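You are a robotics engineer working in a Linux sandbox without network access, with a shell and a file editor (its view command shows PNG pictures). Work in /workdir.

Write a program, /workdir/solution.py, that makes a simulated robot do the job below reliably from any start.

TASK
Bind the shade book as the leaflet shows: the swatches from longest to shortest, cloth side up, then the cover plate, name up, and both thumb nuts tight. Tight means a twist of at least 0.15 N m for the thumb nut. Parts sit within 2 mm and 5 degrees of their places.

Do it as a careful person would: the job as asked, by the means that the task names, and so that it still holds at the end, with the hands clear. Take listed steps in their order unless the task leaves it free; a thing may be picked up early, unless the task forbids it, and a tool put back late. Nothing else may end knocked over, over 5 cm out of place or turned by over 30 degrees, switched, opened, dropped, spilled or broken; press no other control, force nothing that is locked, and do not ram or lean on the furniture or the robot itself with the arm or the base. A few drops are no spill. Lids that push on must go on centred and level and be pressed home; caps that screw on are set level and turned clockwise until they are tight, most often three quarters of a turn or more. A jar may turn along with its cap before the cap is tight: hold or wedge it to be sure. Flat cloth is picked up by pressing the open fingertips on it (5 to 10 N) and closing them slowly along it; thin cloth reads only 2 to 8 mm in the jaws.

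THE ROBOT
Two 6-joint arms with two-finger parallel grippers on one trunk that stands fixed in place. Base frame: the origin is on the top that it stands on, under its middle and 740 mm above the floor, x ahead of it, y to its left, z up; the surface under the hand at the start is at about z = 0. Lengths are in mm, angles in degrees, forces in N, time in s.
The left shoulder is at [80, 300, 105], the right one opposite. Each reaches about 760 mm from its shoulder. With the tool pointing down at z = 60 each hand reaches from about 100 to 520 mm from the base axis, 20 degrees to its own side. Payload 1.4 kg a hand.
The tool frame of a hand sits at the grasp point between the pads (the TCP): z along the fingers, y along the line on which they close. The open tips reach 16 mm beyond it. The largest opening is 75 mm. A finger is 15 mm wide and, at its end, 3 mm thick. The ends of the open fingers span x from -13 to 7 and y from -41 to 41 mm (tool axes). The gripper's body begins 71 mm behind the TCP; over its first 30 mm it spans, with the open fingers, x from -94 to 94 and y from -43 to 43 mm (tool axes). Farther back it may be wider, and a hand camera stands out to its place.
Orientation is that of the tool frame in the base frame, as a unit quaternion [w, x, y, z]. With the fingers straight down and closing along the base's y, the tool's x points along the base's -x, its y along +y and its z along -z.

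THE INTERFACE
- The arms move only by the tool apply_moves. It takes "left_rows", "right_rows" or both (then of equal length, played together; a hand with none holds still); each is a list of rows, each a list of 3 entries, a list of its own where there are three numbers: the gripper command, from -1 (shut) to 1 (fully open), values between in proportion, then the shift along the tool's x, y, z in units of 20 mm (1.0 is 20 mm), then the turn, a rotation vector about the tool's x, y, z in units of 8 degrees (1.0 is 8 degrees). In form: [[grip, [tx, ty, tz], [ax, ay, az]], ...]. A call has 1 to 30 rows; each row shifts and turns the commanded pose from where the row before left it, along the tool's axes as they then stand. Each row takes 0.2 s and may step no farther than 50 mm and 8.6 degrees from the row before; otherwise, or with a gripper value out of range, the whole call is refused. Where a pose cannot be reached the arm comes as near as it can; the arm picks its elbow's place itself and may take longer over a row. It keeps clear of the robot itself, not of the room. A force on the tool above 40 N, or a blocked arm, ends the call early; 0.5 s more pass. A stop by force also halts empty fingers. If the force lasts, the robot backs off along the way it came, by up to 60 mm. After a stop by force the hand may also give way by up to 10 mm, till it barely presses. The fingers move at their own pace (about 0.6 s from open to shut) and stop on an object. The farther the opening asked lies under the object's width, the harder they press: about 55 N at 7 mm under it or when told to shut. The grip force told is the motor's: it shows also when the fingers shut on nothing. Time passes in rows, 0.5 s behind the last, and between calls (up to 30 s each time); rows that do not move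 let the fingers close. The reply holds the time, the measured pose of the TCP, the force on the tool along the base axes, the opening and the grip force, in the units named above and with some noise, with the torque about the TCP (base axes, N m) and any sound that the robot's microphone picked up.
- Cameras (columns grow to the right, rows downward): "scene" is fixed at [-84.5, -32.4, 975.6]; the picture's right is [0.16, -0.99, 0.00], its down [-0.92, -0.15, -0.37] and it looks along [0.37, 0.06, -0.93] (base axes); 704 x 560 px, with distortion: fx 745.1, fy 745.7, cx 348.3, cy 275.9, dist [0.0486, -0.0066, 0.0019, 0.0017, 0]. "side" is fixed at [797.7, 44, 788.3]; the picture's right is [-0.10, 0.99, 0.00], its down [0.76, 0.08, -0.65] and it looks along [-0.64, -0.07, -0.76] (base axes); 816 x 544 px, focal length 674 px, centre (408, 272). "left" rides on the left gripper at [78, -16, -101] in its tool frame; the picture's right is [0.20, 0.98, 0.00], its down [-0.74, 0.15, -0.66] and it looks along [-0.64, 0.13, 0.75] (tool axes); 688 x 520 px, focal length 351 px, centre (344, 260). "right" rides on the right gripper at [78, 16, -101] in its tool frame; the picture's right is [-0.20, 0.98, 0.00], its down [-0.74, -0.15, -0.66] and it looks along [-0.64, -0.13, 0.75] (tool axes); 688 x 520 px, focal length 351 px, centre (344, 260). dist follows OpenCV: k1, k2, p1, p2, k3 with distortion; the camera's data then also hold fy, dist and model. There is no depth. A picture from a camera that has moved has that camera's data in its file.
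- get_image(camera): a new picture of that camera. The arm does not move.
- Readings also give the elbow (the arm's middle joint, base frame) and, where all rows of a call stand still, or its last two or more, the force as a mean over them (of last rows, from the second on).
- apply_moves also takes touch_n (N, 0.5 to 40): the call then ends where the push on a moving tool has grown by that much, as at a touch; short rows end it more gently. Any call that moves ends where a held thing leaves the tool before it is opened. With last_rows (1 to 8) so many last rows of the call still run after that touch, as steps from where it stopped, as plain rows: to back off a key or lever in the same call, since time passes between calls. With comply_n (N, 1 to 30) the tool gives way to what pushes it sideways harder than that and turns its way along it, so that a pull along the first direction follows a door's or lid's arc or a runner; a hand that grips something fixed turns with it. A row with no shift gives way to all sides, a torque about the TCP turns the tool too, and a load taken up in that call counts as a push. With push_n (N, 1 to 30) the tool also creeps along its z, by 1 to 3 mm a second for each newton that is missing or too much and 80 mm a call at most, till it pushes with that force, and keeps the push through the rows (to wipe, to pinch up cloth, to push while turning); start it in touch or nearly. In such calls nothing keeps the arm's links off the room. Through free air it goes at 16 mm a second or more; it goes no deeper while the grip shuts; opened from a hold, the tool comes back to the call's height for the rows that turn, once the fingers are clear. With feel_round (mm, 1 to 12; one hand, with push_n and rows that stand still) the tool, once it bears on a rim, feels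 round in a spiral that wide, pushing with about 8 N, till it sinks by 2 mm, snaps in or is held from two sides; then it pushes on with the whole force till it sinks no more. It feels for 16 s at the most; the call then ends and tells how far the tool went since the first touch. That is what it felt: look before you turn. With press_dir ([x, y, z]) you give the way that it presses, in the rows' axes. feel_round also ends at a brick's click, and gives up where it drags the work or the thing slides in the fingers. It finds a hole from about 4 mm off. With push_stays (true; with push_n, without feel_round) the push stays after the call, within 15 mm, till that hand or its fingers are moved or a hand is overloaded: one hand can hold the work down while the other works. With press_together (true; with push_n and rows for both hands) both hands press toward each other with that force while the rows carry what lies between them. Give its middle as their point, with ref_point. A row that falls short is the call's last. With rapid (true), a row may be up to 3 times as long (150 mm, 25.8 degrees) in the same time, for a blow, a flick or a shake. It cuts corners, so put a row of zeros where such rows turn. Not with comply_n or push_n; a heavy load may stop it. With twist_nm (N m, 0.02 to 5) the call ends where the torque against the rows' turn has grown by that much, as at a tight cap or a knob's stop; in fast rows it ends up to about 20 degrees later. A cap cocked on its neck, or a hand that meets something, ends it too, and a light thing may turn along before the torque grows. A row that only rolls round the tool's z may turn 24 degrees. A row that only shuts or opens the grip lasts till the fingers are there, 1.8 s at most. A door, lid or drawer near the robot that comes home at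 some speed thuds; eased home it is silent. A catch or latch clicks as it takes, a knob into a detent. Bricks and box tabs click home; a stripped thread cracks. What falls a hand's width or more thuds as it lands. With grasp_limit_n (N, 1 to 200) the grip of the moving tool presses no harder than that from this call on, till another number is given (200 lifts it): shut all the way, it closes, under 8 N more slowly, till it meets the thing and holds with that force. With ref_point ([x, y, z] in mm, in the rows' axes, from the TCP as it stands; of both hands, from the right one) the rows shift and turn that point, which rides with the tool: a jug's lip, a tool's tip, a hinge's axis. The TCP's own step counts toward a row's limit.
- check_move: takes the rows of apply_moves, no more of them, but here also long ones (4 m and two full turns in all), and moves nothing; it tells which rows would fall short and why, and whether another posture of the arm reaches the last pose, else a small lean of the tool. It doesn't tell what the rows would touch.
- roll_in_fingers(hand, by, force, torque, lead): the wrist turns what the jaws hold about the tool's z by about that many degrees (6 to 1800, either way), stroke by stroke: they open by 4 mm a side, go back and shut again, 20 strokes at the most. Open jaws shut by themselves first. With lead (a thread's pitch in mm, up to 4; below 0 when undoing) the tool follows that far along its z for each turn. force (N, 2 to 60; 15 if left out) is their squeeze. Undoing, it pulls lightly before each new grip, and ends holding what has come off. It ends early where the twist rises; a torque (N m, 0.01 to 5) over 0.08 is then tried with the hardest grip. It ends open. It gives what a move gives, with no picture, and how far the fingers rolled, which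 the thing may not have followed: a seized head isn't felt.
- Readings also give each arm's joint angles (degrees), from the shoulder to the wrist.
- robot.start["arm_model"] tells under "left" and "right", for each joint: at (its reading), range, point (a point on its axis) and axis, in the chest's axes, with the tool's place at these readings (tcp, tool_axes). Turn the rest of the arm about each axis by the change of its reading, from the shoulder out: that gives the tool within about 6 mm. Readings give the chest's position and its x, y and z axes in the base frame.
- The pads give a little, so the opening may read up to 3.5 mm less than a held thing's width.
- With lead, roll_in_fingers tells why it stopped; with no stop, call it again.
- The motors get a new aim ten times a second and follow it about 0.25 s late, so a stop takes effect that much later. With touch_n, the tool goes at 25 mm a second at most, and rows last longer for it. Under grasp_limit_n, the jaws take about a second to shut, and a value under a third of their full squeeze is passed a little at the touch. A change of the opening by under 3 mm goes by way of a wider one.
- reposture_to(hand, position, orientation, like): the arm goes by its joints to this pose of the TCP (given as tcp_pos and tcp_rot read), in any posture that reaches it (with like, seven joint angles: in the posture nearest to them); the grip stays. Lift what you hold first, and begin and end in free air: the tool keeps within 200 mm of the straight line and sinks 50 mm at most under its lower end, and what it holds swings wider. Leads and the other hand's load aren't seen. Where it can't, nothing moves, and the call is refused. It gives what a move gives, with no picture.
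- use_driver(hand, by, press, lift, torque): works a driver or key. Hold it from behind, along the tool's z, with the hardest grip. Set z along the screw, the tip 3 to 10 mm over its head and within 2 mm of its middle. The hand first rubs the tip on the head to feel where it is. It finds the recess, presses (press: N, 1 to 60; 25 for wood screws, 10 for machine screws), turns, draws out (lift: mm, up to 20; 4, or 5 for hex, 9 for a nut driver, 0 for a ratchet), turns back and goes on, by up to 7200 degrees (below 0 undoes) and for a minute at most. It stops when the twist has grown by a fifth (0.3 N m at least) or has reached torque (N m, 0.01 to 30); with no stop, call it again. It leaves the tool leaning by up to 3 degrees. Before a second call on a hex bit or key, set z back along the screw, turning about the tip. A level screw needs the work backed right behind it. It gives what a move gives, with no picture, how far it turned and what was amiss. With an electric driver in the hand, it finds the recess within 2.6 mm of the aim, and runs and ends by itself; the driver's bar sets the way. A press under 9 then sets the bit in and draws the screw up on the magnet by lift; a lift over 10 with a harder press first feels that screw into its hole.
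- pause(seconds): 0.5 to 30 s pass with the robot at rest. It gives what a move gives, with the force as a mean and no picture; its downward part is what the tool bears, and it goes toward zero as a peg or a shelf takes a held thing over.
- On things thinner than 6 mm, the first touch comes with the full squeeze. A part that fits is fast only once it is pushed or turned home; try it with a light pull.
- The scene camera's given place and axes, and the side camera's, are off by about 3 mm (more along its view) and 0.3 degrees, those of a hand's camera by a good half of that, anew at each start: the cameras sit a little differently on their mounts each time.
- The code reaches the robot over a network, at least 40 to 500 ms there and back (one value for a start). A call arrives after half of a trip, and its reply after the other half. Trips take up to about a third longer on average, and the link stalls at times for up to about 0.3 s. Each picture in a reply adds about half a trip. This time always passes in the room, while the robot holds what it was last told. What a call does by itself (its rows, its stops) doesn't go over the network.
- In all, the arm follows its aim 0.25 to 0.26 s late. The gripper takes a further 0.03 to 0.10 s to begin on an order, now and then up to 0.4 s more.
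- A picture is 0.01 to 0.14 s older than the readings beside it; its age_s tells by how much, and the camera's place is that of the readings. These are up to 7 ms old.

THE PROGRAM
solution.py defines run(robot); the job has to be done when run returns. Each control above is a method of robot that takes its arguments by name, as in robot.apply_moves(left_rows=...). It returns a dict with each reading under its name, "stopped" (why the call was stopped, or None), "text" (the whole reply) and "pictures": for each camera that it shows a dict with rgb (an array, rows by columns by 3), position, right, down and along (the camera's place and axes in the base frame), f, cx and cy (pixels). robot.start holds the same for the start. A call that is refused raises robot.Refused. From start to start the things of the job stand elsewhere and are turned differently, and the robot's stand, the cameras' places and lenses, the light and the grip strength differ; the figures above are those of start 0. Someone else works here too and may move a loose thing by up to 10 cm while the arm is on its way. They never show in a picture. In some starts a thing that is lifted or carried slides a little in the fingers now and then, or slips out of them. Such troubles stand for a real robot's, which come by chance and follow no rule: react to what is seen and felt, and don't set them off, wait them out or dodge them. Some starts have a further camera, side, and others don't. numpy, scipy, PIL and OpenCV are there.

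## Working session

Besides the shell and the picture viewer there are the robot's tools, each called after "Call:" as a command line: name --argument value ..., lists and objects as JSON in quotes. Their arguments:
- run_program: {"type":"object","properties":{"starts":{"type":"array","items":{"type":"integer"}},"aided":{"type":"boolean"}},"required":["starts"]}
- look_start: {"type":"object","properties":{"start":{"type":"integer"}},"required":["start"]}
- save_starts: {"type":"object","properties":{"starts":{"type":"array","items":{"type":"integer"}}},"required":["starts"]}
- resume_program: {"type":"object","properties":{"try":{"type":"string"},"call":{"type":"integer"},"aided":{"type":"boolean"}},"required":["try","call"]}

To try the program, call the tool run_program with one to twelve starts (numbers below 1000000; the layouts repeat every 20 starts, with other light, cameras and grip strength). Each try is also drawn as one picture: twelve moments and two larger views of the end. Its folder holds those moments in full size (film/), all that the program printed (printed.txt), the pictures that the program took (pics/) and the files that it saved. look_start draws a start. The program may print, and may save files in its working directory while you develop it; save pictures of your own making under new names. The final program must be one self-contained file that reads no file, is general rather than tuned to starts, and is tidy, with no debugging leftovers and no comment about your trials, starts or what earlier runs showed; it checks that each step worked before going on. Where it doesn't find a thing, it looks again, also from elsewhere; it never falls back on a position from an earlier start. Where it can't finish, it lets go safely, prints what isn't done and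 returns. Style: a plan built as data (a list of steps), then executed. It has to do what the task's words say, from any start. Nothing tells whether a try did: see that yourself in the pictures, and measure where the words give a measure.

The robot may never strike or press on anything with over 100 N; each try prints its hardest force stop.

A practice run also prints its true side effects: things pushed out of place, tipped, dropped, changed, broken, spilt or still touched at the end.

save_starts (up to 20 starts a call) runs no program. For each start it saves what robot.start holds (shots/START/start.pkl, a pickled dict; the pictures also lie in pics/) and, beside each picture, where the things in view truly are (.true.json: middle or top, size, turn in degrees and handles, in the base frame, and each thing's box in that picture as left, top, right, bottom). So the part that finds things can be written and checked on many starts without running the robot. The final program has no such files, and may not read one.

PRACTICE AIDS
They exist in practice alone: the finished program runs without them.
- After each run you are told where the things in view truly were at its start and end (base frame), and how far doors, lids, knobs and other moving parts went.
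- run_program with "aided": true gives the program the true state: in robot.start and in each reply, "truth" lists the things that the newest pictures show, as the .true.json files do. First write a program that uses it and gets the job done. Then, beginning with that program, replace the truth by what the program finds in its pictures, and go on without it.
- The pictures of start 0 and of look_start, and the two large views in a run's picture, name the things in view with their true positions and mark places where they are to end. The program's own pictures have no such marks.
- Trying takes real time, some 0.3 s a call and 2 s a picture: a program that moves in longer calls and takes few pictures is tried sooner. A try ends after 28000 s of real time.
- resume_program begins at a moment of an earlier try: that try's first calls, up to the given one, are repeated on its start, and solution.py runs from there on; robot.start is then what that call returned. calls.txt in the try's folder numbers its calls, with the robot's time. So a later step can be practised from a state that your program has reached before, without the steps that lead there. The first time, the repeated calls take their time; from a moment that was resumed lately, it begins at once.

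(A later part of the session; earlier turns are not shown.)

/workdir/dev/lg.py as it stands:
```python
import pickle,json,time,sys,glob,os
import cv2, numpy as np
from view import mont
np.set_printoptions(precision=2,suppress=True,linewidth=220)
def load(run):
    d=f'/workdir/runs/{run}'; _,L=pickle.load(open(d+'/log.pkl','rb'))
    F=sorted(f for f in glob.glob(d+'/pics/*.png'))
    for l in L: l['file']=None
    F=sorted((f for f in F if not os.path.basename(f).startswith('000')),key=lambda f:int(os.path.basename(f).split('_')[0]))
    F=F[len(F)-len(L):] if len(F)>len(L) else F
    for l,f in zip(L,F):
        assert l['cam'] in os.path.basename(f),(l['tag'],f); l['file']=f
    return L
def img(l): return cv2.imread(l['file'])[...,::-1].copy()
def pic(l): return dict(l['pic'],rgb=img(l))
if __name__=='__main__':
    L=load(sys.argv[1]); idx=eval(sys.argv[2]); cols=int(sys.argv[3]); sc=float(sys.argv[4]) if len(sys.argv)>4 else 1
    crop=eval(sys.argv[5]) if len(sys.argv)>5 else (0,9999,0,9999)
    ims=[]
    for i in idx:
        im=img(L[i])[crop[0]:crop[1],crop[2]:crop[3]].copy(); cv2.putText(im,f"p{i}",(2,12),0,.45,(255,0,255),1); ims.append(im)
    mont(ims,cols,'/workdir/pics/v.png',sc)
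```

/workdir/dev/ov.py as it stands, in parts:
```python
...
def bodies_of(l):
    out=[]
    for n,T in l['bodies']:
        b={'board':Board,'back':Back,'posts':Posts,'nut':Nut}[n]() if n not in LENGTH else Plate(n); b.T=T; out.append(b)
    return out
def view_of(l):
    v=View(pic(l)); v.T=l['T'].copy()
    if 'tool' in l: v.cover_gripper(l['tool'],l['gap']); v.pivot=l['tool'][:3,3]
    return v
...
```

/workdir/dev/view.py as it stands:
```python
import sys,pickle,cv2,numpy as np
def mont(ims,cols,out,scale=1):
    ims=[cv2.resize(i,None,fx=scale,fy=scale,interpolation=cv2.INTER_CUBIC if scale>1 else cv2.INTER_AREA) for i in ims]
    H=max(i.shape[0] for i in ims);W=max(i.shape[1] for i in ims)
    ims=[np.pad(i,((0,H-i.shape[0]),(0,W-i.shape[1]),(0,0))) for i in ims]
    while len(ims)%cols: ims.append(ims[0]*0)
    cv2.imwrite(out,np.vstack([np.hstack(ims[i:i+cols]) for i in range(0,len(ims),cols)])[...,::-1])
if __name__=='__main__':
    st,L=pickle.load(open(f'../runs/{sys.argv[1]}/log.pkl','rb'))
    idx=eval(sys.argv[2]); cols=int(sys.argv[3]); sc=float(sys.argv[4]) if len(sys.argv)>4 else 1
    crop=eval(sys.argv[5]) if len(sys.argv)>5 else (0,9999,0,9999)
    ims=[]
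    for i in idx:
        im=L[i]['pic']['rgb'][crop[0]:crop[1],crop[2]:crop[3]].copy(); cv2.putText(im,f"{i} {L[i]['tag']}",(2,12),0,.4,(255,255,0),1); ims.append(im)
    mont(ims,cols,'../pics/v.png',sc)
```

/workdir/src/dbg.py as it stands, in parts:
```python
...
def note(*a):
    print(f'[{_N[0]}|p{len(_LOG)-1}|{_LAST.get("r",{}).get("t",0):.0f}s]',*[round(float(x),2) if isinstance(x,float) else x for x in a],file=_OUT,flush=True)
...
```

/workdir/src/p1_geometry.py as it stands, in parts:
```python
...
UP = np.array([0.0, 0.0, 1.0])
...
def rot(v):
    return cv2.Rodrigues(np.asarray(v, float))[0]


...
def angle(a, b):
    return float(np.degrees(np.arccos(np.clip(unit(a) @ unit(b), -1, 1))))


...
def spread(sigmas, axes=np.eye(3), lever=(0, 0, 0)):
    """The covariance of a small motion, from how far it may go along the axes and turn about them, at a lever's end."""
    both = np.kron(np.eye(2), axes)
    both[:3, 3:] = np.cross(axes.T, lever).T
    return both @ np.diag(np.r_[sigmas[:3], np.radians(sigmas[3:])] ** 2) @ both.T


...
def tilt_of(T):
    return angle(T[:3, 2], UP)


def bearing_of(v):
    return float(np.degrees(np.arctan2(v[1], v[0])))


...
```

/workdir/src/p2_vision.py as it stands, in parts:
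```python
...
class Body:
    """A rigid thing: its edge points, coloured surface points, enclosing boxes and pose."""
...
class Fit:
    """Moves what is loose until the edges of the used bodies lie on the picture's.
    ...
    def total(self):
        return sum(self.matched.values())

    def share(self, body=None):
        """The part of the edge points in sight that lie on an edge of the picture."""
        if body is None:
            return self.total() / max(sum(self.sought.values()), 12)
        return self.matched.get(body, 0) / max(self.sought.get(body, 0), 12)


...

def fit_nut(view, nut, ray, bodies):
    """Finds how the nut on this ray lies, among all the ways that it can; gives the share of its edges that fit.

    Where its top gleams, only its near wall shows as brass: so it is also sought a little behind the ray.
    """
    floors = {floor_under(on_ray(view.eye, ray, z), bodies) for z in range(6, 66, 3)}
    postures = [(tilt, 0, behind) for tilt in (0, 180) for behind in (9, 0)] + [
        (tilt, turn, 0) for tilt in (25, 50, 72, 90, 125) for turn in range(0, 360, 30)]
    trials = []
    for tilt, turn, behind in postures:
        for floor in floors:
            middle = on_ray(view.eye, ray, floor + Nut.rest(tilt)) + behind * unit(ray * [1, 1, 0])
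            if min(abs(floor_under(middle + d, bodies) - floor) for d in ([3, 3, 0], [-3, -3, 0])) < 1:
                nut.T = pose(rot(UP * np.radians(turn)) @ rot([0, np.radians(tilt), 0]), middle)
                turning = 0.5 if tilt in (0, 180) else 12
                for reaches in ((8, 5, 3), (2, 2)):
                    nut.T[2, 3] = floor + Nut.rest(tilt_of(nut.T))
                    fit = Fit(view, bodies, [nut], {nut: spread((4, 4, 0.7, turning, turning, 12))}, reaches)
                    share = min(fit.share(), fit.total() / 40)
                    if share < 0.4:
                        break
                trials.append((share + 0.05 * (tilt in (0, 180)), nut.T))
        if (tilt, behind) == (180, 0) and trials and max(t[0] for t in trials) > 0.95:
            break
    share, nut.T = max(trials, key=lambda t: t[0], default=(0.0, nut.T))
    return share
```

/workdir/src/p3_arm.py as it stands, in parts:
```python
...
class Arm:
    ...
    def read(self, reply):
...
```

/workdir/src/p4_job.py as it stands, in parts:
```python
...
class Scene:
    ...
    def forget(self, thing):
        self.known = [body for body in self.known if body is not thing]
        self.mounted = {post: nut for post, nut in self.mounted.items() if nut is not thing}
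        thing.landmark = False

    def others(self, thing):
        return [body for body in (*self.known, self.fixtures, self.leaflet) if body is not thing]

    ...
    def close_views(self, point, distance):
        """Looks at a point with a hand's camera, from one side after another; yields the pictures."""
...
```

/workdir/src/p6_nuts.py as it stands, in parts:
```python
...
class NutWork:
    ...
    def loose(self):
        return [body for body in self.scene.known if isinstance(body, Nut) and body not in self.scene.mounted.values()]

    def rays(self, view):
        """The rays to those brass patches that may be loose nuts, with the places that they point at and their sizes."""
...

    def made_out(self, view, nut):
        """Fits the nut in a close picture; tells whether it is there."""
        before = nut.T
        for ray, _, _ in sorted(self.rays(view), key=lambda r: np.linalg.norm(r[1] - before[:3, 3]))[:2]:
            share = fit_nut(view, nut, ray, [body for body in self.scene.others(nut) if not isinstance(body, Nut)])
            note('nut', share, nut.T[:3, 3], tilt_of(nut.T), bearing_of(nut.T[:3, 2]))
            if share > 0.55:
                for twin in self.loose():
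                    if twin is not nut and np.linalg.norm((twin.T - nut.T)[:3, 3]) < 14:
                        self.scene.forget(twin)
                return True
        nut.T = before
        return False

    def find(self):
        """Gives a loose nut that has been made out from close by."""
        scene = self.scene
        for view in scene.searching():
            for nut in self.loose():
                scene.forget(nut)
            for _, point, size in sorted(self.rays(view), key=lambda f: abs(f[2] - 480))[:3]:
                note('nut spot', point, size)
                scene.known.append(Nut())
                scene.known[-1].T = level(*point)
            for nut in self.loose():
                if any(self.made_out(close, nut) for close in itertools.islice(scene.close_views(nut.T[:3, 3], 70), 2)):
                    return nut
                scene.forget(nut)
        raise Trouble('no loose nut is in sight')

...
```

```bash
cd /workdir; cat src/dbg.py; cat dev/ov.py; cat dev/z9.py | head -60; ls runs/028_start136 | head -30; ls runs/028_start136/pics | head -5
```

```text
# ---- dev only
import pickle as _pk, traceback as _tb, time as _time
np.set_printoptions(precision=2, suppress=True, linewidth=200)
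_LOG=[]; _OUT=open('out.txt','w'); _N=[0]; _LAST={}; _MOVES=[]
def note(*a):
    print(f'[{_N[0]}|p{len(_LOG)-1}|{_LAST.get("r",{}).get("t",0):.0f}s]',*[round(float(x),2) if isinstance(x,float) else x for x in a],file=_OUT,flush=True)
class _Spy:
    def __init__(s,r): s.r=r; s.Refused=r.Refused; s.start=r.start
    def __getattr__(s,n):
        f=getattr(s.r,n)
        def g(**k):
            o=f(**k); _N[0]+=1
            if n=='get_image':
                p=dict(o['pictures'][k['camera']],rgb=None); _LOG.append(dict(tag=str(_N[0]),cam=k['camera'],pic=p,truth=o.get('truth'),r=_LAST.get('r')))
            elif 'left_tcp_pos' in o:
                _LAST['r']={a:b for a,b in o.items() if a not in('pictures','text','truth')}
                _MOVES.append((_N[0],n,k,_LAST['r']))
                if o.get('stopped'): note('STOP',n,o['stopped'])
                extra=[l for l in o['text'].split('\n') if not l.startswith(('left','right','chest','t:','stopped','truth'))]
                if extra: note('TEXT',extra)
            elif 'short' in o.get('text',''): note('CHECK',o['text'][-150:])
            return o
        return g
_look=Scene.look
def _look2(self,arm,*a,**k):
    _cur=len(_LOG)
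    try: v=_look(self,arm,*a,**k)
    finally:
        if len(_LOG)>_cur: _LOG[-1].update(T=arm.tool()@arm.camera,bodies=[(b.name,b.T.copy()) for b in self.known],tool=arm.tool(),load=arm.load.name if arm.load else None,hold=arm.hold.copy(),camera=arm.camera,gap=arm.gap)
    f=v.fit; sd=np.sqrt(np.diag(np.linalg.inv(f.information)))[:3]
    note('  look',arm.side[0],'' if v.sure else 'UNSURE',arm.tool()[:3,3].round(1),'d',f.step[:3].round(1),np.degrees(f.step[3:]).round(1),'sd',sd.round(2),' '.join(f'{b.name[:3]}{f.matched[b]:.0f}/{n}' for b,n in f.sought.items() if n>8),
         *(['held',v.held,inv(arm.hold)[:3,3].round(1) if not isinstance(arm.load,Nut) else arm.hold[:3,3].round(1),round(lean_for(arm.hold),1),'gap',arm.gap] if arm.load else []))
    return v
Scene.look=_look2
def _bodies(sc): return [sc.board,sc.back,sc.posts,sc.leaflet,*sc.plates.values()]
def checkpoint(job,label=''):
    sc=job.scene
    nuts=list({id(b):b for b in [*sc.known,*[a.load for a in sc.arms]] if isinstance(b,Nut)}.values())
    B=_bodies(sc)+nuts; ix=lambda b:None if b is None else [id(x) for x in B].index(id(b))
    st=dict(_START[0]); st['pictures']={c:dict(p,rgb=np.zeros((2,2,3))) for c,p in st['pictures'].items()}
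    _pk.dump(dict(start=st,T=[{k:v for k,v in vars(b).items() if k in('T','landmark','turned','twist','torques')} for b in B],known=[ix(b) for b in sc.known],stack=[ix(b) for b in sc.stack],mounted={k:ix(b) for k,b in sc.mounted.items()},fix=sc.scene_fix,n=_N[0],
        arms=[({k:v for k,v in vars(a).items() if k not in('robot','chain','drift','load')},{k:v for k,v in vars(a.drift).items() if k!='chain'},ix(a.load)) for a in sc.arms]),open(f'state_{_N[0]}.pkl','wb'))
    note('CHECKPOINT',_N[0],label)
def restore(robot,path):
    S=_pk.load(open(path,'rb')); robot.start=_START[0]=S['start']; job=Job(robot); sc=job.scene; B=_bodies(sc); B+=[Nut() for _ in S['T'][len(B):]]; _N[0]=S['n']
    for b,T in zip(B,S['T']): vars(b).update(T)
    sc.known,sc.stack=([B[i] for i in S[k]] for k in('known','stack')); sc.mounted={k:B[i] for k,i in S['mounted'].items()}; sc.scene_fix=S['fix']
    for a,(v,d,l) in zip(sc.arms,S['arms']): vars(a).update(v); vars(a.drift).update(d); a.load=None if l is None else B[l]
    return job
_sc=Job.stand_clear
def _sc2(self): _sc(self); checkpoint(self,'clear')
Job.stand_clear=_sc2
_ov=Scene.overview
def _ov2(self,*a):
    v=_ov(self,*a); _LOG[-1].update(T=v.T.copy(),bodies=[(b.name,b.T.copy()) for b in self.known]); return v
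Scene.overview=_ov2
_run=run; _START=[None]
def run(robot):
    t=_time.time(); _START[0]=robot.start
    try: _run(_Spy(robot))
    except Exception: _tb.print_exc(file=_OUT); print('CRASH',_tb.format_exc()[-200:])
    note('real',_time.time()-t,'cpu',_time.process_time())
    _pk.dump((_MOVES,_LOG),open('log.pkl','wb'))
from off import *
import sys
def bodies_of(l):
    out=[]
    for n,T in l['bodies']:
        b={'board':Board,'back':Back,'posts':Posts,'nut':Nut}[n]() if n not in LENGTH else Plate(n); b.T=T; out.append(b)
    return out
def view_of(l):
    v=View(pic(l)); v.T=l['T'].copy()
    if 'tool' in l: v.cover_gripper(l['tool'],l['gap']); v.pivot=l['tool'][:3,3]
    return v
if __name__=='__main__':
    ims=[]
    for a in sys.argv[2:]:
        run,ps=a.split(':'); L=load(run)
        for p in ps.split(','):
            l=L[int(p)]; B=bodies_of(l); im=overlay(view_of(l),B,B); cv2.putText(im,f'{run[-3:]} p{p}',(5,20),0,0.7,(255,255,0),2); ims.append(cv2.resize(im,(688,520)))
    mont(ims,int(sys.argv[1]),'/workdir/pics/v.png',1)
import pickle,sys,numpy as np
np.set_printoptions(precision=2,suppress=True)
a,b=(pickle.load(open(f,'rb')) for f in sys.argv[1:3])
for k in a:
    if abs(a[k][0]-b[k][0])>0.07 or np.abs(a[k][2]-b[k][2]).max()>0.3 or b[k][0]<0.55: print(k,'%.2f %.0f -> %.2f %.0f'%(*a[k][:2],*b[k][:2]),a[k][2],b[k][2])
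print(np.mean([a[k][0] for k in a]),np.mean([b[k][0] for k in a]))
calls.txt
film
film.png
log.pkl
out.txt
pics
printed.txt
solution.py
state_109.pkl
state_134.pkl
state_159.pkl
state_180.pkl
state_202.pkl
state_3.pkl
state_32.pkl
state_331.pkl
state_360.pkl
state_396.pkl
state_512.pkl
state_525.pkl
state_526.pkl
state_64.pkl
state_89.pkl
000_left.json
000_left.png
000_right.json
000_right.png
000_scene.json
```

```bash
cd /workdir/dev; cat z8.py; cat off.py; python3 ov.py 3 028_start136:50,51,52,53,54,55
```

```text
from ov import *
out={}
for run,ps in [('021_start109',range(2,64))]+[(f'021_start{s}',range(3,45,4)) for s in (100,101,102,103,104,106,108,110,111)]:
    L=load(run)
    for p in ps:
        l=L[p]
        if 'tool' not in l: continue
        B=bodies_of(l); v=view_of(l); used=[b for b in B if b.name not in('nut',l['load'])]
        v.T=moved(v.T,np.r_[0.8,-0.8,0.6,np.radians([0.2,-0.2,0.2])],v.pivot); T0=l['T']
        f=Fit(v,B,used,{v:spread((2,2,2,.6,.6,.6))},(8,5,3,2)); out[run,p]=(f.share(),f.total(),motion(T0,v.T,v.pivot)[:3])
pickle.dump(out,open(sys.argv[1],'wb'))
from lg import *
exec(''.join(open(f).read() for f in sorted(glob.glob('/workdir/src/p[0-9]_*.py'))))
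def note(*a): print(*[round(float(x),2) if isinstance(x,float) else x for x in a])
def overlay(v,bodies,used,k=1):
    im=cv2.resize(v.rgb.astype(np.uint8),None,fx=k,fy=k,interpolation=cv2.INTER_CUBIC)
    for b in used:
        E=visible_edges(v,b,bodies)
        if len(E):
            U,N,W=find_edges(v,b,E,3); u=v.project(carry(b.T,E[:,:3])); r=np.abs(((u-U)*N).sum(1))
            for p,w,rr in zip(u,W,r): cv2.circle(im,tuple(((p+.5)*k-.5).round().astype(int).tolist()),1,(0,255,0) if w>.2 and rr<1.1 else (255,0,0),-1)
    return im
```

View /workdir/pics/v.png

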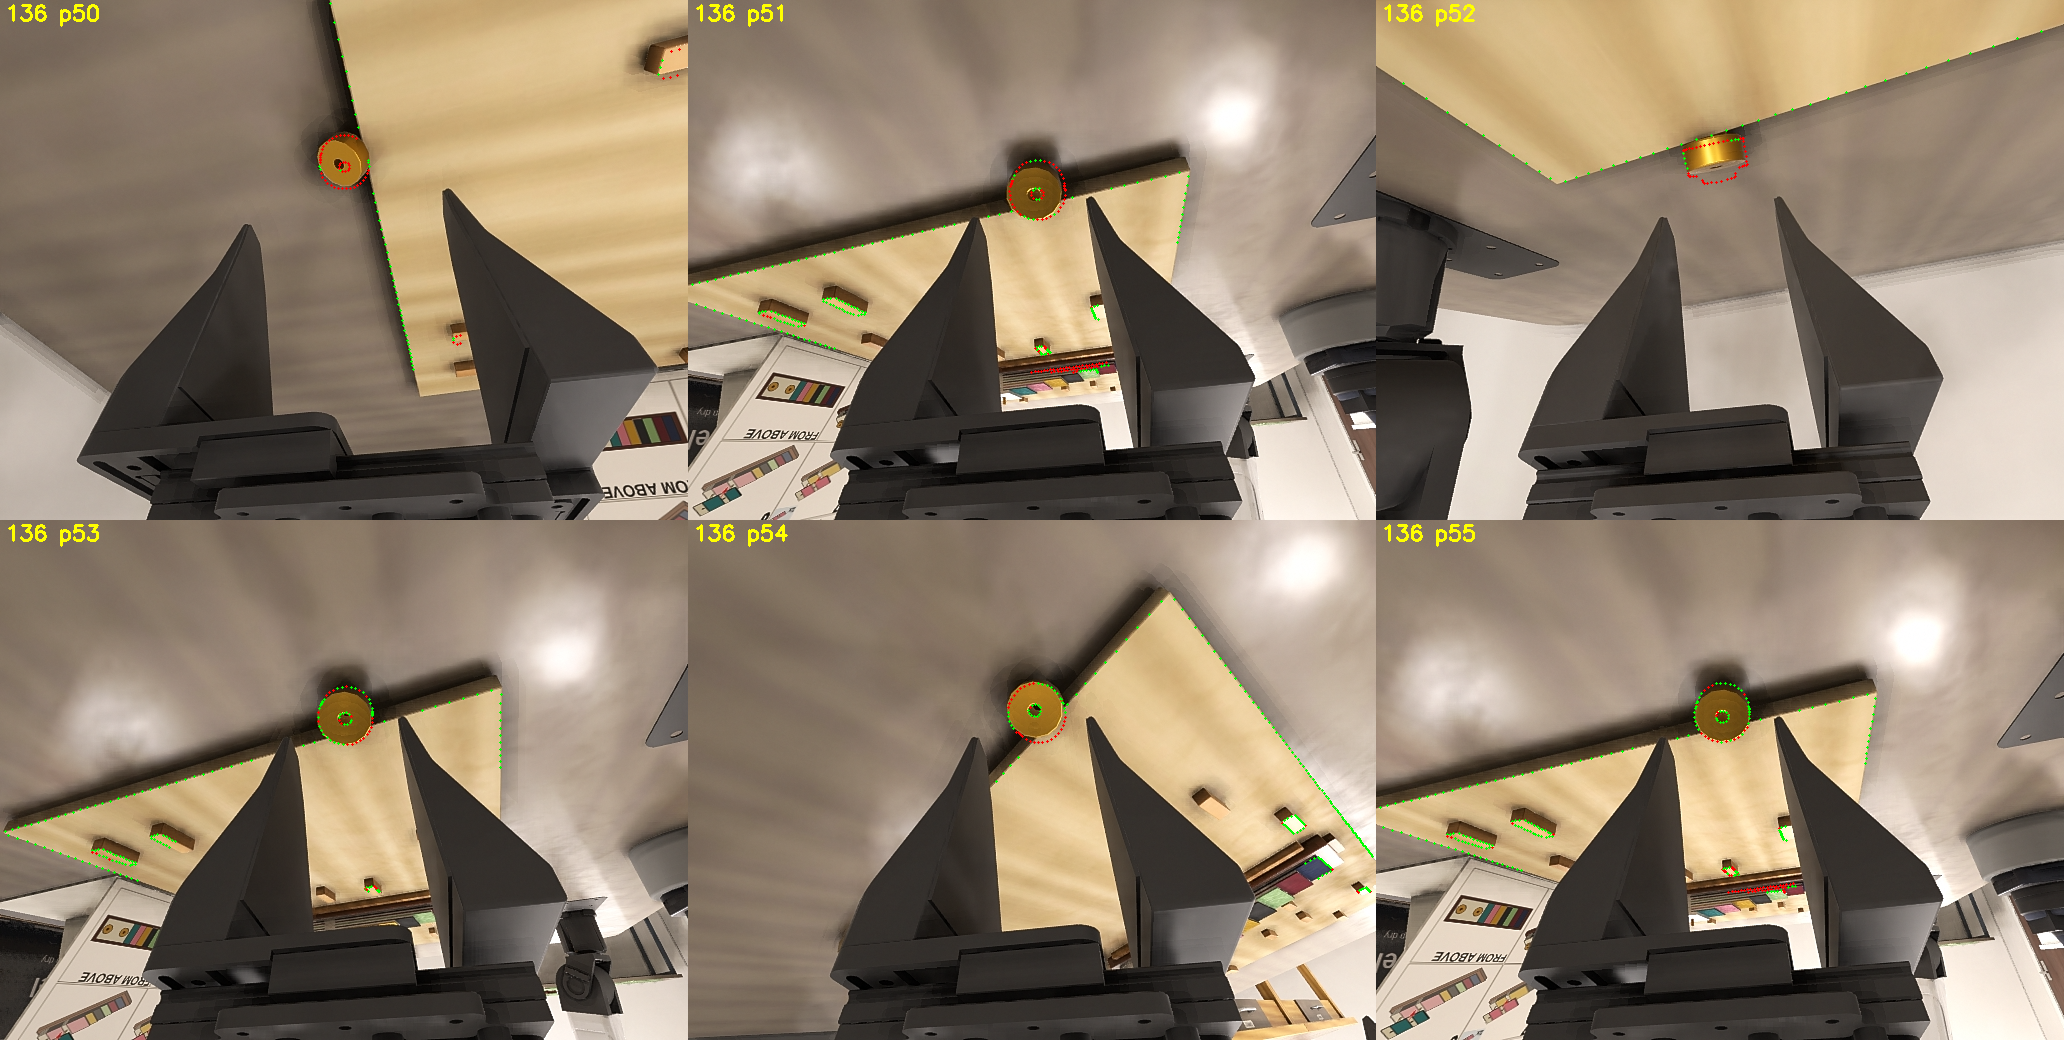

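```bash
cd /workdir/dev; cat lg.py; cat > n1.py <<'E'
from ov import *
import re,os
runs=sys.argv[1:]
for run in runs:
    L=load(run); txt=[l for l in open(f'/workdir/runs/{run}/out.txt') if 'CHECK ' not in l]
    seen=False
    for i,line in enumerate(txt):
        if 'nut spot' in line: seen=False
        m=re.match(r'\[\d+\|p(\d+)\|\d+s\] nut ([\d.]+) \[(.*)\] ([\d.]+) (\S+)',line)
        if not m: continue
        was,seen=seen,True
        if not was: continue
        p=int(m[1]); l=L[p]
        if 'tool' not in l: continue
        B=bodies_of(l); v=view_of(l); pos=np.array(m[3].split(),float)
        nuts=[b for b in B if b.name=='nut']
        if not nuts: continue
        nut=min(nuts,key=lambda b:np.linalg.norm(b.T[:3,3]-pos)); T0=nut.T.copy()
        bodies=[b for b in B if b.name!='nut']+[Body('t',[],[],[[-300,-900,-50,900,900,0]])]
        for reaches in ((8,5,3),(2,2)):
            fit=Fit(v,bodies,[nut],{nut:spread((2,2,0.7,2,2,2))},reaches)
        sh=min(fit.share(),fit.total()/40)
        new=rot(UP*np.radians(float(m[5])))@rot([0,np.radians(float(m[4])),0])
        d=angle(T0[:3,2],new[:,2])
        if d>8 or tilt_of(T0)>10: print(run[-3:],p,'prev tilt %.0f'%tilt_of(T0),'kept share %.2f tilt %.0f shift'%(sh,tilt_of(nut.T)),(nut.T-T0)[:3,3].round(1),'| chosen',m[2],m[4],'d %.0f'%d,(pos-T0[:3,3]).round(1),'setdown' if any('set down' in x for x in txt[i-3:i]) else '')
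E
python3 n1.py $(cd ../runs; ls -d 028_* 026_* 021_*) 2>&1 | tail -90
```

```text
import pickle,json,time,sys,glob,os
import cv2, numpy as np
from view import mont
np.set_printoptions(precision=2,suppress=True,linewidth=220)
def load(run):
    d=f'/workdir/runs/{run}'; _,L=pickle.load(open(d+'/log.pkl','rb'))
    F=sorted(f for f in glob.glob(d+'/pics/*.png'))
    for l in L: l['file']=None
    F=sorted((f for f in F if not os.path.basename(f).startswith('000')),key=lambda f:int(os.path.basename(f).split('_')[0]))
    F=F[len(F)-len(L):] if len(F)>len(L) else F
    for l,f in zip(L,F):
        assert l['cam'] in os.path.basename(f),(l['tag'],f); l['file']=f
    return L
def img(l): return cv2.imread(l['file'])[...,::-1].copy()
def pic(l): return dict(l['pic'],rgb=img(l))
if __name__=='__main__':
    L=load(sys.argv[1]); idx=eval(sys.argv[2]); cols=int(sys.argv[3]); sc=float(sys.argv[4]) if len(sys.argv)>4 else 1
    crop=eval(sys.argv[5]) if len(sys.argv)>5 else (0,9999,0,9999)
    ims=[]
    for i in idx:
        im=img(L[i])[crop[0]:crop[1],crop[2]:crop[3]].copy(); cv2.putText(im,f"p{i}",(2,12),0,.45,(255,0,255),1); ims.append(im)
    mont(ims,cols,'/workdir/pics/v.png',sc)
100 80 prev tilt 90 kept share 0.81 tilt 90 shift [ 2.1 -0.3 -0.2] | chosen 0.63 117.25 d 28 [ 2.1 -0.5  0.8] 
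100 81 prev tilt 117 kept share 0.60 tilt 117 shift [-0.  -0.2 -0.1] | chosen 0.6 97.25 d 20 [ 0.1  0.5 -0.4] 
100 82 prev tilt 97 kept share 0.59 tilt 97 shift [-0.1  0.1 -0.1] | chosen 0.6 116.14 d 19 [-0.1 -0.6  0.4] 
100 83 prev tilt 116 kept share 0.64 tilt 116 shift [ 0.1  0.1 -0.1] | chosen 0.81 90.39 d 26 [-0.   0.1 -0.7] 
100 84 prev tilt 90 kept share 0.82 tilt 90 shift [ 0.1  0.1 -0.2] | chosen 0.82 90.25 d 0 [ 0.1  0.1 -0.2] 
103 40 prev tilt 16 kept share 0.96 tilt 16 shift [ 2.7  0.7 -0.1] | chosen 0.96 15.53 d 0 [ 2.7  0.6 -0.2] 
104 37 prev tilt 9 kept share 0.75 tilt 7 shift [2.8 0.3 0. ] | chosen 0.86 0.1 d 9 [ 3.6  1.1 -0.9] 
105 61 prev tilt 9 kept share 0.78 tilt 8 shift [-0.4  0.  -0.3] | chosen 0.95 0.15 d 9 [-0.8  0.1 -0.7] 
107 68 prev tilt 180 kept share 0.96 tilt 180 shift [ 0.2  0.2 -0.3] | chosen 1.01 179.96 d 0 [-0.   0.1  0. ] 
107 70 prev tilt 180 kept share 0.94 tilt 180 shift [ 0.2  0.2 -0.3] | chosen 0.99 179.91 d 0 [ 0.   0.1 -0. ] 
107 72 prev tilt 180 kept share 0.95 tilt 180 shift [ 0.   0.3 -0.3] | chosen 1.01 179.93 d 0 [-0.1  0.1 -0.1] 
107 74 prev tilt 180 kept share 0.97 tilt 179 shift [ 0.2  0.2 -0.3] | chosen 1.02 179.88 d 0 [ 0.1 -0.   0.1] 
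107 76 prev tilt 180 kept share 0.95 tilt 179 shift [ 0.3 -0.2 -0.4] | chosen 0.99 179.92 d 0 [ 0.1 -0.4 -0. ] 
107 80 prev tilt 180 kept share 0.94 tilt 179 shift [ 0.2 -0.1 -0.3] | chosen 0.97 179.89 d 0 [-0.  -0.2  0. ] 
107 82 prev tilt 180 kept share 0.95 tilt 179 shift [ 0.1  0.5 -0.3] | chosen 0.99 179.88 d 0 [-0.1  0.3 -0. ] 
107 84 prev tilt 180 kept share 0.97 tilt 179 shift [ 0.3  0.  -0.4] | chosen 1.01 179.89 d 0 [ 0.1 -0.2 -0. ] 
107 86 prev tilt 180 kept share 0.95 tilt 179 shift [ 0.2  0.2 -0.4] | chosen 0.99 179.86 d 0 [-0.  0.  0.] 
107 88 prev tilt 180 kept share 0.97 tilt 180 shift [ 0.3  0.2 -0.3] | chosen 1.02 179.93 d 0 [0.1 0.1 0. ] 
107 92 prev tilt 180 kept share 0.95 tilt 180 shift [ 0.   0.4 -0.3] | chosen 0.99 179.91 d 0 [-0.2  0.2  0. ] 
107 94 prev tilt 180 kept share 0.97 tilt 179 shift [ 0.2  0.1 -0.4] | chosen 1.02 179.88 d 0 [ 0.  -0.  -0.1] 
107 96 prev tilt 180 kept share 0.96 tilt 179 shift [ 0.2  0.2 -0.3] | chosen 1.01 179.86 d 0 [-0.1  0.  -0. ] 
107 98 prev tilt 180 kept share 0.97 tilt 179 shift [ 0.3  0.1 -0.3] | chosen 1.01 179.89 d 0 [ 0.1 -0.1  0. ] 
107 100 prev tilt 180 kept share 0.97 tilt 180 shift [ 0.2  0.1 -0.3] | chosen 1.01 179.89 d 0 [ 0. -0.  0.] 
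107 104 prev tilt 180 kept share 0.98 tilt 180 shift [ 0.2  0.2 -0.4] | chosen 1.02 179.96 d 0 [ 0.   0.1 -0. ] 
107 106 prev tilt 180 kept share 0.94 tilt 180 shift [ 0.3 -0.2 -0.2] | chosen 0.99 179.92 d 0 [ 0.1 -0.4  0.1] 
107 108 prev tilt 180 kept share 0.96 tilt 180 shift [-0.1  0.6 -0.3] | chosen 1.01 179.91 d 0 [-0.2  0.4 -0.1] 
107 110 prev tilt 180 kept share 0.97 tilt 180 shift [ 0.2 -0.1 -0.3] | chosen 1.02 179.93 d 0 [ 0.1 -0.3 -0. ] 
107 112 prev tilt 180 kept share 0.98 tilt 180 shift [ 0.4  0.  -0.3] | chosen 1.02 179.92 d 0 [ 0.2 -0.2  0. ] 
107 116 prev tilt 180 kept share 0.97 tilt 179 shift [ 0.4  0.  -0.3] | chosen 1.02 179.9 d 0 [ 0.2 -0.1 -0. ] 
107 118 prev tilt 180 kept share 0.98 tilt 180 shift [-0.   0.4 -0.3] | chosen 1.02 179.93 d 0 [-0.2  0.2  0. ] 
107 120 prev tilt 180 kept share 0.94 tilt 179 shift [ 0.2  0.2 -0.3] | chosen 1.0 179.88 d 0 [ 0.  0. -0.] 
107 122 prev tilt 180 kept share 0.95 tilt 180 shift [ 0.4 -0.2 -0.3] | chosen 1.01 179.93 d 0 [ 0.2 -0.4  0.1] 
107 124 prev tilt 180 kept share 0.97 tilt 179 shift [ 0.2  0.1 -0.3] | chosen 1.01 179.91 d 0 [-0.  -0.1 -0. ] 
107 128 prev tilt 180 kept share 0.96 tilt 179 shift [ 0.3  0.  -0.3] | chosen 1.01 179.88 d 0 [ 0.1 -0.1 -0. ] 
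107 130 prev tilt 180 kept share 0.97 tilt 179 shift [ 0.3 -0.2 -0.3] | chosen 1.02 179.9 d 0 [ 0.1 -0.3  0. ] 
107 132 prev tilt 180 kept share 0.96 tilt 179 shift [ 0.   0.7 -0.4] | chosen 1.0 179.87 d 0 [-0.2  0.5 -0. ] 
107 134 prev tilt 180 kept share 0.97 tilt 179 shift [ 0.2  0.1 -0.4] | chosen 0.99 179.89 d 0 [-0.  -0.1 -0. ] 
107 136 prev tilt 180 kept share 0.97 tilt 180 shift [ 0.3  0.1 -0.3] | chosen 1.02 179.93 d 0 [ 0.1 -0.1  0.1] 
116 54 prev tilt 30 kept share 0.76 tilt 30 shift [ 0.5 -0.2  0.1] | chosen 0.84 140.86 d 171 [ 0.2 -1.7  0.8] 
116 55 prev tilt 141 kept share 0.37 tilt 142 shift [ 0.4  3.1 -0.7] | chosen 0.68 32.32 d 173 [ 0.2  2.4 -0.8] 
116 56 prev tilt 32 kept share 0.81 tilt 32 shift [ 0.  -0.7 -0.1] | chosen 0.7 20.16 d 13 [ 0.3  0.6 -0.5] 
116 57 prev tilt 20 kept share 0.74 tilt 22 shift [-0.3 -1.  -0. ] | chosen 0.96 29.68 d 10 [-0.4 -1.3  0.3] 
118 38 prev tilt 26 kept share 0.72 tilt 26 shift [ 0.  -0.7 -0.2] | chosen 0.75 25.61 d 4 [ 0.2 -0.8 -0.2] 
118 54 prev tilt 9 kept share 0.64 tilt 8 shift [ 1.3 -0.4 -0.4] | chosen 0.95 0.03 d 9 [ 1.3 -0.8 -1. ] 
119 56 prev tilt 51 kept share 0.91 tilt 51 shift [0.1 0.3 0. ] | chosen 0.83 92.04 d 41 [-0.2  0.9 -0.1] 
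119 57 prev tilt 92 kept share 0.42 tilt 92 shift [-1.2  1.   0.1] | chosen 0.98 50.4 d 42 [ 0.2 -0.9  0.2] 
119 58 prev tilt 50 kept share 0.90 tilt 50 shift [ 0.5 -0.3 -0.4] | chosen 0.95 42.56 d 9 [ 0.6 -0.4 -1. ] 
119 61 prev tilt 8 kept share 0.78 tilt 8 shift [ 1.4 -1.2 -0.2] | chosen 0.87 6.37 d 14 [ 2.1 -0.5  4.2] setdown
120 66 prev tilt 82 kept share 0.61 tilt 82 shift [ 0.1 -0.7 -0.2] | chosen 0.68 91.47 d 11 [ 0.3 -0.2 -0.5] 
120 69 prev tilt 5 kept share 0.49 tilt 4 shift [ 1.7 -0.6 -0.1] | chosen 0.94 5.36 d 10 [ 1.  -0.5 -9.4] setdown
122 62 prev tilt 180 kept share 0.74 tilt 179 shift [0.  0.1 0.1] | chosen 0.76 179.96 d 0 [0.  0.1 0.1] 
122 64 prev tilt 180 kept share 0.72 tilt 180 shift [-0. -0.  0.] | chosen 0.78 179.98 d 0 [ 0.  -0.1 -0. ] 
122 66 prev tilt 180 kept share 0.76 tilt 179 shift [-0.   0.2  0.1] | chosen 0.81 179.94 d 0 [0.  0.1 0.1] 
122 68 prev tilt 180 kept share 0.73 tilt 180 shift [-0.  -0.1  0. ] | chosen 0.78 179.96 d 0 [ 0.  -0.2 -0.1] 
122 69 prev tilt 180 kept share 0.81 tilt 179 shift [-2.3  1.8 -0.1] | chosen 0.83 179.95 d 0 [-2.4  1.8 -0.1] 
122 72 prev tilt 0 kept share 0.00 tilt 0 shift [0. 0. 0.] | chosen 0.1 180.0 d 180 [-112.6  -31.8  -31. ] setdown
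123 38 prev tilt 16 kept share 0.92 tilt 17 shift [ 2.9  0.8 -0.3] | chosen 0.93 16.82 d 1 [ 3.   0.8 -0.3] 
123 51 prev tilt 87 kept share 0.64 tilt 87 shift [ 0.3  0.6 -0.1] | chosen 0.72 86.69 d 1 [ 0.7 -0.3  0.1] 
133 48 prev tilt 0 kept share 0.86 tilt 0 shift [ 3.5 -0.3 -0.1] | chosen 0.95 11.08 d 11 [ 3.2 -0.7  1. ] 
134 50 prev tilt 0 kept share 0.84 tilt 0 shift [ 0.6 -0.6 -0.3] | chosen 0.83 179.95 d 180 [ 1.5 -1.5 -4.3] setdown
134 51 prev tilt 180 kept share 0.49 tilt 179 shift [-0.9  1.4 -0.5] | chosen 0.96 0.09 d 180 [0.4 2.3 3.8] 
136 51 prev tilt 29 kept share 0.74 tilt 30 shift [ 1.4 -0.5 -0.5] | chosen 0.87 139.94 d 169 [ 1.3 -1.6  0.7] 
136 52 prev tilt 140 kept share 0.35 tilt 140 shift [ 0.4  2.8 -0.5] | chosen 0.63 30.75 d 171 [ 0.1  1.4 -0.7] 
136 53 prev tilt 31 kept share 0.70 tilt 31 shift [ 0.3 -0.6 -0.1] | chosen 0.73 54.88 d 26 [1.8 1.2 1.6] 
136 54 prev tilt 55 kept share 0.57 tilt 54 shift [-0.  -1.1 -0.2] | chosen 0.8 30.1 d 27 [-1.3 -1.5 -1.4] 
136 55 prev tilt 30 kept share 0.75 tilt 30 shift [-0.2 -0.1  0.2] | chosen 0.87 140.77 d 171 [-0.3 -1.2  0.5] 
136 58 prev tilt 29 kept share 0.72 tilt 29 shift [ 0.  -0.1  0. ] | chosen 0.87 141.34 d 171 [-0.1 -1.5  0.6] 
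136 59 prev tilt 141 kept share 0.45 tilt 143 shift [ 0.6  3.1 -0.5] | chosen 0.64 29.1 d 170 [ 0.1  1.  -0.6] 
136 60 prev tilt 29 kept share 0.99 tilt 29 shift [ 0.2  0.2 -0.1] | chosen 1.0 29.28 d 2 [0.2 0.2 0. ] 
137 48 prev tilt 19 kept share 0.64 tilt 19 shift [-0.7  2.9 -0. ] | chosen 0.87 0.04 d 19 [0.1 2.4 0.6] setdown
138 40 prev tilt 8 kept share 0.63 tilt 7 shift [ 2.1  1.  -0.2] | chosen 0.88 0.06 d 8 [ 2.3 -0.1 -1. ] 
138 48 prev tilt 27 kept share 0.83 tilt 26 shift [-0.1 -0.4 -0.2] | chosen 0.82 26.43 d 3 [-0.  -0.4 -0.2] 
138 51 prev tilt 1 kept share 0.71 tilt 1 shift [ 0.1 -0.1 -0. ] | chosen 0.88 179.98 d 179 [ 1.2  0.  -3.3] setdown
138 52 prev tilt 180 kept share 0.36 tilt 179 shift [-0.5  0.8  0.1] | chosen 0.83 0.09 d 180 [-0.6  0.7  4.2] 
139 48 prev tilt 51 kept share 0.88 tilt 51 shift [-1.9  0.7 -0.1] | chosen 0.98 36.82 d 16 [-1.5  0.4 -1.4] 
139 49 prev tilt 37 kept share 0.88 tilt 38 shift [ 2.9  0.2 -0.7] | chosen 0.86 130.3 d 167 [ 2.2 -1.1  1.3] 
139 50 prev tilt 130 kept share 0.32 tilt 131 shift [-1.3  0.3 -0.2] | chosen 0.75 9.06 d 128 [-1.8 -4.6 -2.6] 
139 51 prev tilt 9 kept share 0.24 tilt 9 shift [0.3 0.9 0.2] | chosen 0.9 130.7 d 128 [1.1 4.7 2.6] 
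139 52 prev tilt 131 kept share 0.37 tilt 130 shift [-0.2 -0.3 -0.2] | chosen 0.81 19.59 d 147 [-0.5 -3.6 -2. ] 
139 55 prev tilt 85 kept share 0.32 tilt 85 shift [-0.8  0.2  0.1] | chosen 0.98 49.45 d 42 [ 0.6 -0.6  0.2] 
139 56 prev tilt 49 kept share 0.92 tilt 49 shift [ 0.6 -0.1 -0.4] | chosen 0.96 42.29 d 8 [ 0.8 -0.2 -1. ] 
139 59 prev tilt 0 kept share 0.88 tilt 2 shift [ 1.6 -1.2 -0.1] | chosen 0.89 179.92 d 180 [ 1.7 -1.7 -2.9] setdown
139 60 prev tilt 180 kept share 0.31 tilt 180 shift [-0.5  1.3 -0.2] | chosen 0.84 0.02 d 180 [0.5 2.7 3.9] 
140 56 prev tilt 90 kept share 0.85 tilt 90 shift [ 0.9 -0.1 -0.3] | chosen 0.85 90.48 d 1 [ 0.9 -0.2 -0.1] 
```

```bash
cd /workdir/src; mkdir -p old/v22; cp p?_*.py dbg.py old/v22/; cat ../dev/ed.py; PYTHONPATH=../dev python3 - <<'E'
from ed import *
import inspect, ed
s=open('p2_vision.py').read()
s=s.replace('''def fit_nut(view, nut, ray, bodies):
''','''def nut_share(view, nut, bodies, sigmas, reaches):
    fit = Fit(view, bodies, [nut], {nut: spread(sigmas)}, reaches)
    return min(fit.share(), fit.total() / 40)


def fit_nut(view, nut, ray, bodies):
''')
s=s.replace('''                    fit = Fit(view, bodies, [nut], {nut: spread((4, 4, 0.7, turning, turning, 12))}, reaches)
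                    share = min(fit.share(), fit.total() / 40)
''','''                    share = nut_share(view, nut, bodies, (4, 4, 0.7, turning, turning, 12), reaches)
''')
open('p2_vision.py','w').write(s)
s=open('p6_nuts.py').read()
a=s.index('    def made_out'); b=s.index('    def find(self)')
s=s[:a]+'''    def made_out(self, view, nut, seen_before=True):
        """Fits the nut in a close picture; tells whether it is there.

        Face on, either side of it is a plain disc: so the way that it was seen to lie is kept where it fits nearly as well.
        """
        before, bodies = nut.T, [body for body in self.scene.others(nut) if not isinstance(body, Nut)]
        for ray, _, _ in sorted(self.rays(view), key=lambda r: np.linalg.norm(r[1] - before[:3, 3]))[:2]:
            share = fit_nut(view, nut, ray, bodies)
            note('nut', share, nut.T[:3, 3], tilt_of(nut.T), bearing_of(nut.T[:3, 2]))
            if share > 0.55:
                if seen_before and angle(before[:3, 2], nut.T[:3, 2]) > 25:
                    found, nut.T = nut.T, before
                    shares = [nut_share(view, nut, bodies, (2, 2, 0.7, 2, 2, 2), reaches) for reaches in ((8, 5, 3), (2, 2))]
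                    note('  as before', shares[-1], nut.T[:3, 3], tilt_of(nut.T))
                    if shares[-1] < max(0.6, share - 0.18):
                        nut.T = found
                for twin in self.loose():
                    if twin is not nut and np.linalg.norm((twin.T - nut.T)[:3, 3]) < 14:
                        self.scene.forget(twin)
                return True
        nut.T = before
        return False

'''+s[b:]
s=s.replace("if any(self.made_out(close, nut) for close in itertools.islice(scene.close_views(nut.T[:3, 3], 70), 2)):","if any(self.made_out(close, nut, False) for close in itertools.islice(scene.close_views(nut.T[:3, 3], 70), 2)):")
open('p6_nuts.py','w').write(s)
E
diff old/v22/p6_nuts.py p6_nuts.py; diff old/v22/p2_vision.py p2_vision.py; cat ../dev/build.sh
```

```text
def sub(f,a,b,n=1):
    s=open(f).read(); assert s.count(a)>=1,(f,a); assert n!=1 or s.count(a)==1,(f,a,s.count(a)); open(f,'w').write(s.replace(a,b))
def between(f,a,b,new):
    s=open(f).read(); assert s.count(a)==1,(f,a,s.count(a)); i=s.index(a); j=s.index(b,i) if b else len(s); open(f,'w').write(s[:i]+new+s[j:])
54,56c54,59
<     def made_out(self, view, nut):
<         """Fits the nut in a close picture; tells whether it is there."""
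<         before = nut.T
---
>     def made_out(self, view, nut, seen_before=True):
>         """Fits the nut in a close picture; tells whether it is there.
> 
>         Face on, either side of it is a plain disc: so the way that it was seen to lie is kept where it fits nearly as well.
>         """
>         before, bodies = nut.T, [body for body in self.scene.others(nut) if not isinstance(body, Nut)]
58c61
<             share = fit_nut(view, nut, ray, [body for body in self.scene.others(nut) if not isinstance(body, Nut)])
---
>             share = fit_nut(view, nut, ray, bodies)
60a64,69
>                 if seen_before and angle(before[:3, 2], nut.T[:3, 2]) > 25:
>                     found, nut.T = nut.T, before
>                     shares = [nut_share(view, nut, bodies, (2, 2, 0.7, 2, 2, 2), reaches) for reaches in ((8, 5, 3), (2, 2))]
>                     note('  as before', shares[-1], nut.T[:3, 3], tilt_of(nut.T))
>                     if shares[-1] < max(0.6, share - 0.18):
>                         nut.T = found
79c88
<                 if any(self.made_out(close, nut) for close in itertools.islice(scene.close_views(nut.T[:3, 3], 70), 2)):
---
>                 if any(self.made_out(close, nut, False) for close in itertools.islice(scene.close_views(nut.T[:3, 3], 70), 2)):
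460a461,465
> def nut_share(view, nut, bodies, sigmas, reaches):
>     fit = Fit(view, bodies, [nut], {nut: spread(sigmas)}, reaches)
>     return min(fit.share(), fit.total() / 40)
> 
> 
478,479c483
<                     fit = Fit(view, bodies, [nut], {nut: spread((4, 4, 0.7, turning, turning, 12))}, reaches)
<                     share = min(fit.share(), fit.total() / 40)
---
>                     share = nut_share(view, nut, bodies, (4, 4, 0.7, turning, turning, 12), reaches)
#!/bin/bash
cd /workdir/src; cat p[0-9]_*.py $1 dbg.py > ../solution.py; python3 -c "import ast;ast.parse(open('../solution.py').read())"
```

```bash
cd /workdir; dev/build.sh; tail -3 solution.py; cat summ.py | head -40
```

```text
    except Exception: _tb.print_exc(file=_OUT); print('CRASH',_tb.format_exc()[-200:])
    note('real',_time.time()-t,'cpu',_time.process_time())
    _pk.dump((_MOVES,_LOG),open('log.pkl','wb'))
import json,pickle,glob
for s in range(20):
    d=pickle.load(open(f'shots/{s}/start.pkl','rb'))
    P=d['pictures']
    t=json.load(open(f'shots/{s}/pics/000_scene.true.json'))['things']
    print('==',s,list(P), d['left_tcp_pos'], d['right_tcp_pos'], P['scene']['position'], P['scene']['rgb'].shape, P['scene']['f'], P['left']['rgb'].shape,P['left']['f'],d['chest position'])
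    print('   '+'; '.join(f"{x['name'].replace(' swatch','').replace('shade book ','')} {[int(c) for c in x['centre']]} {x['size'][1]:.0f} {x['yaw']:.0f}/{x['tilt']}" for x in t))
```

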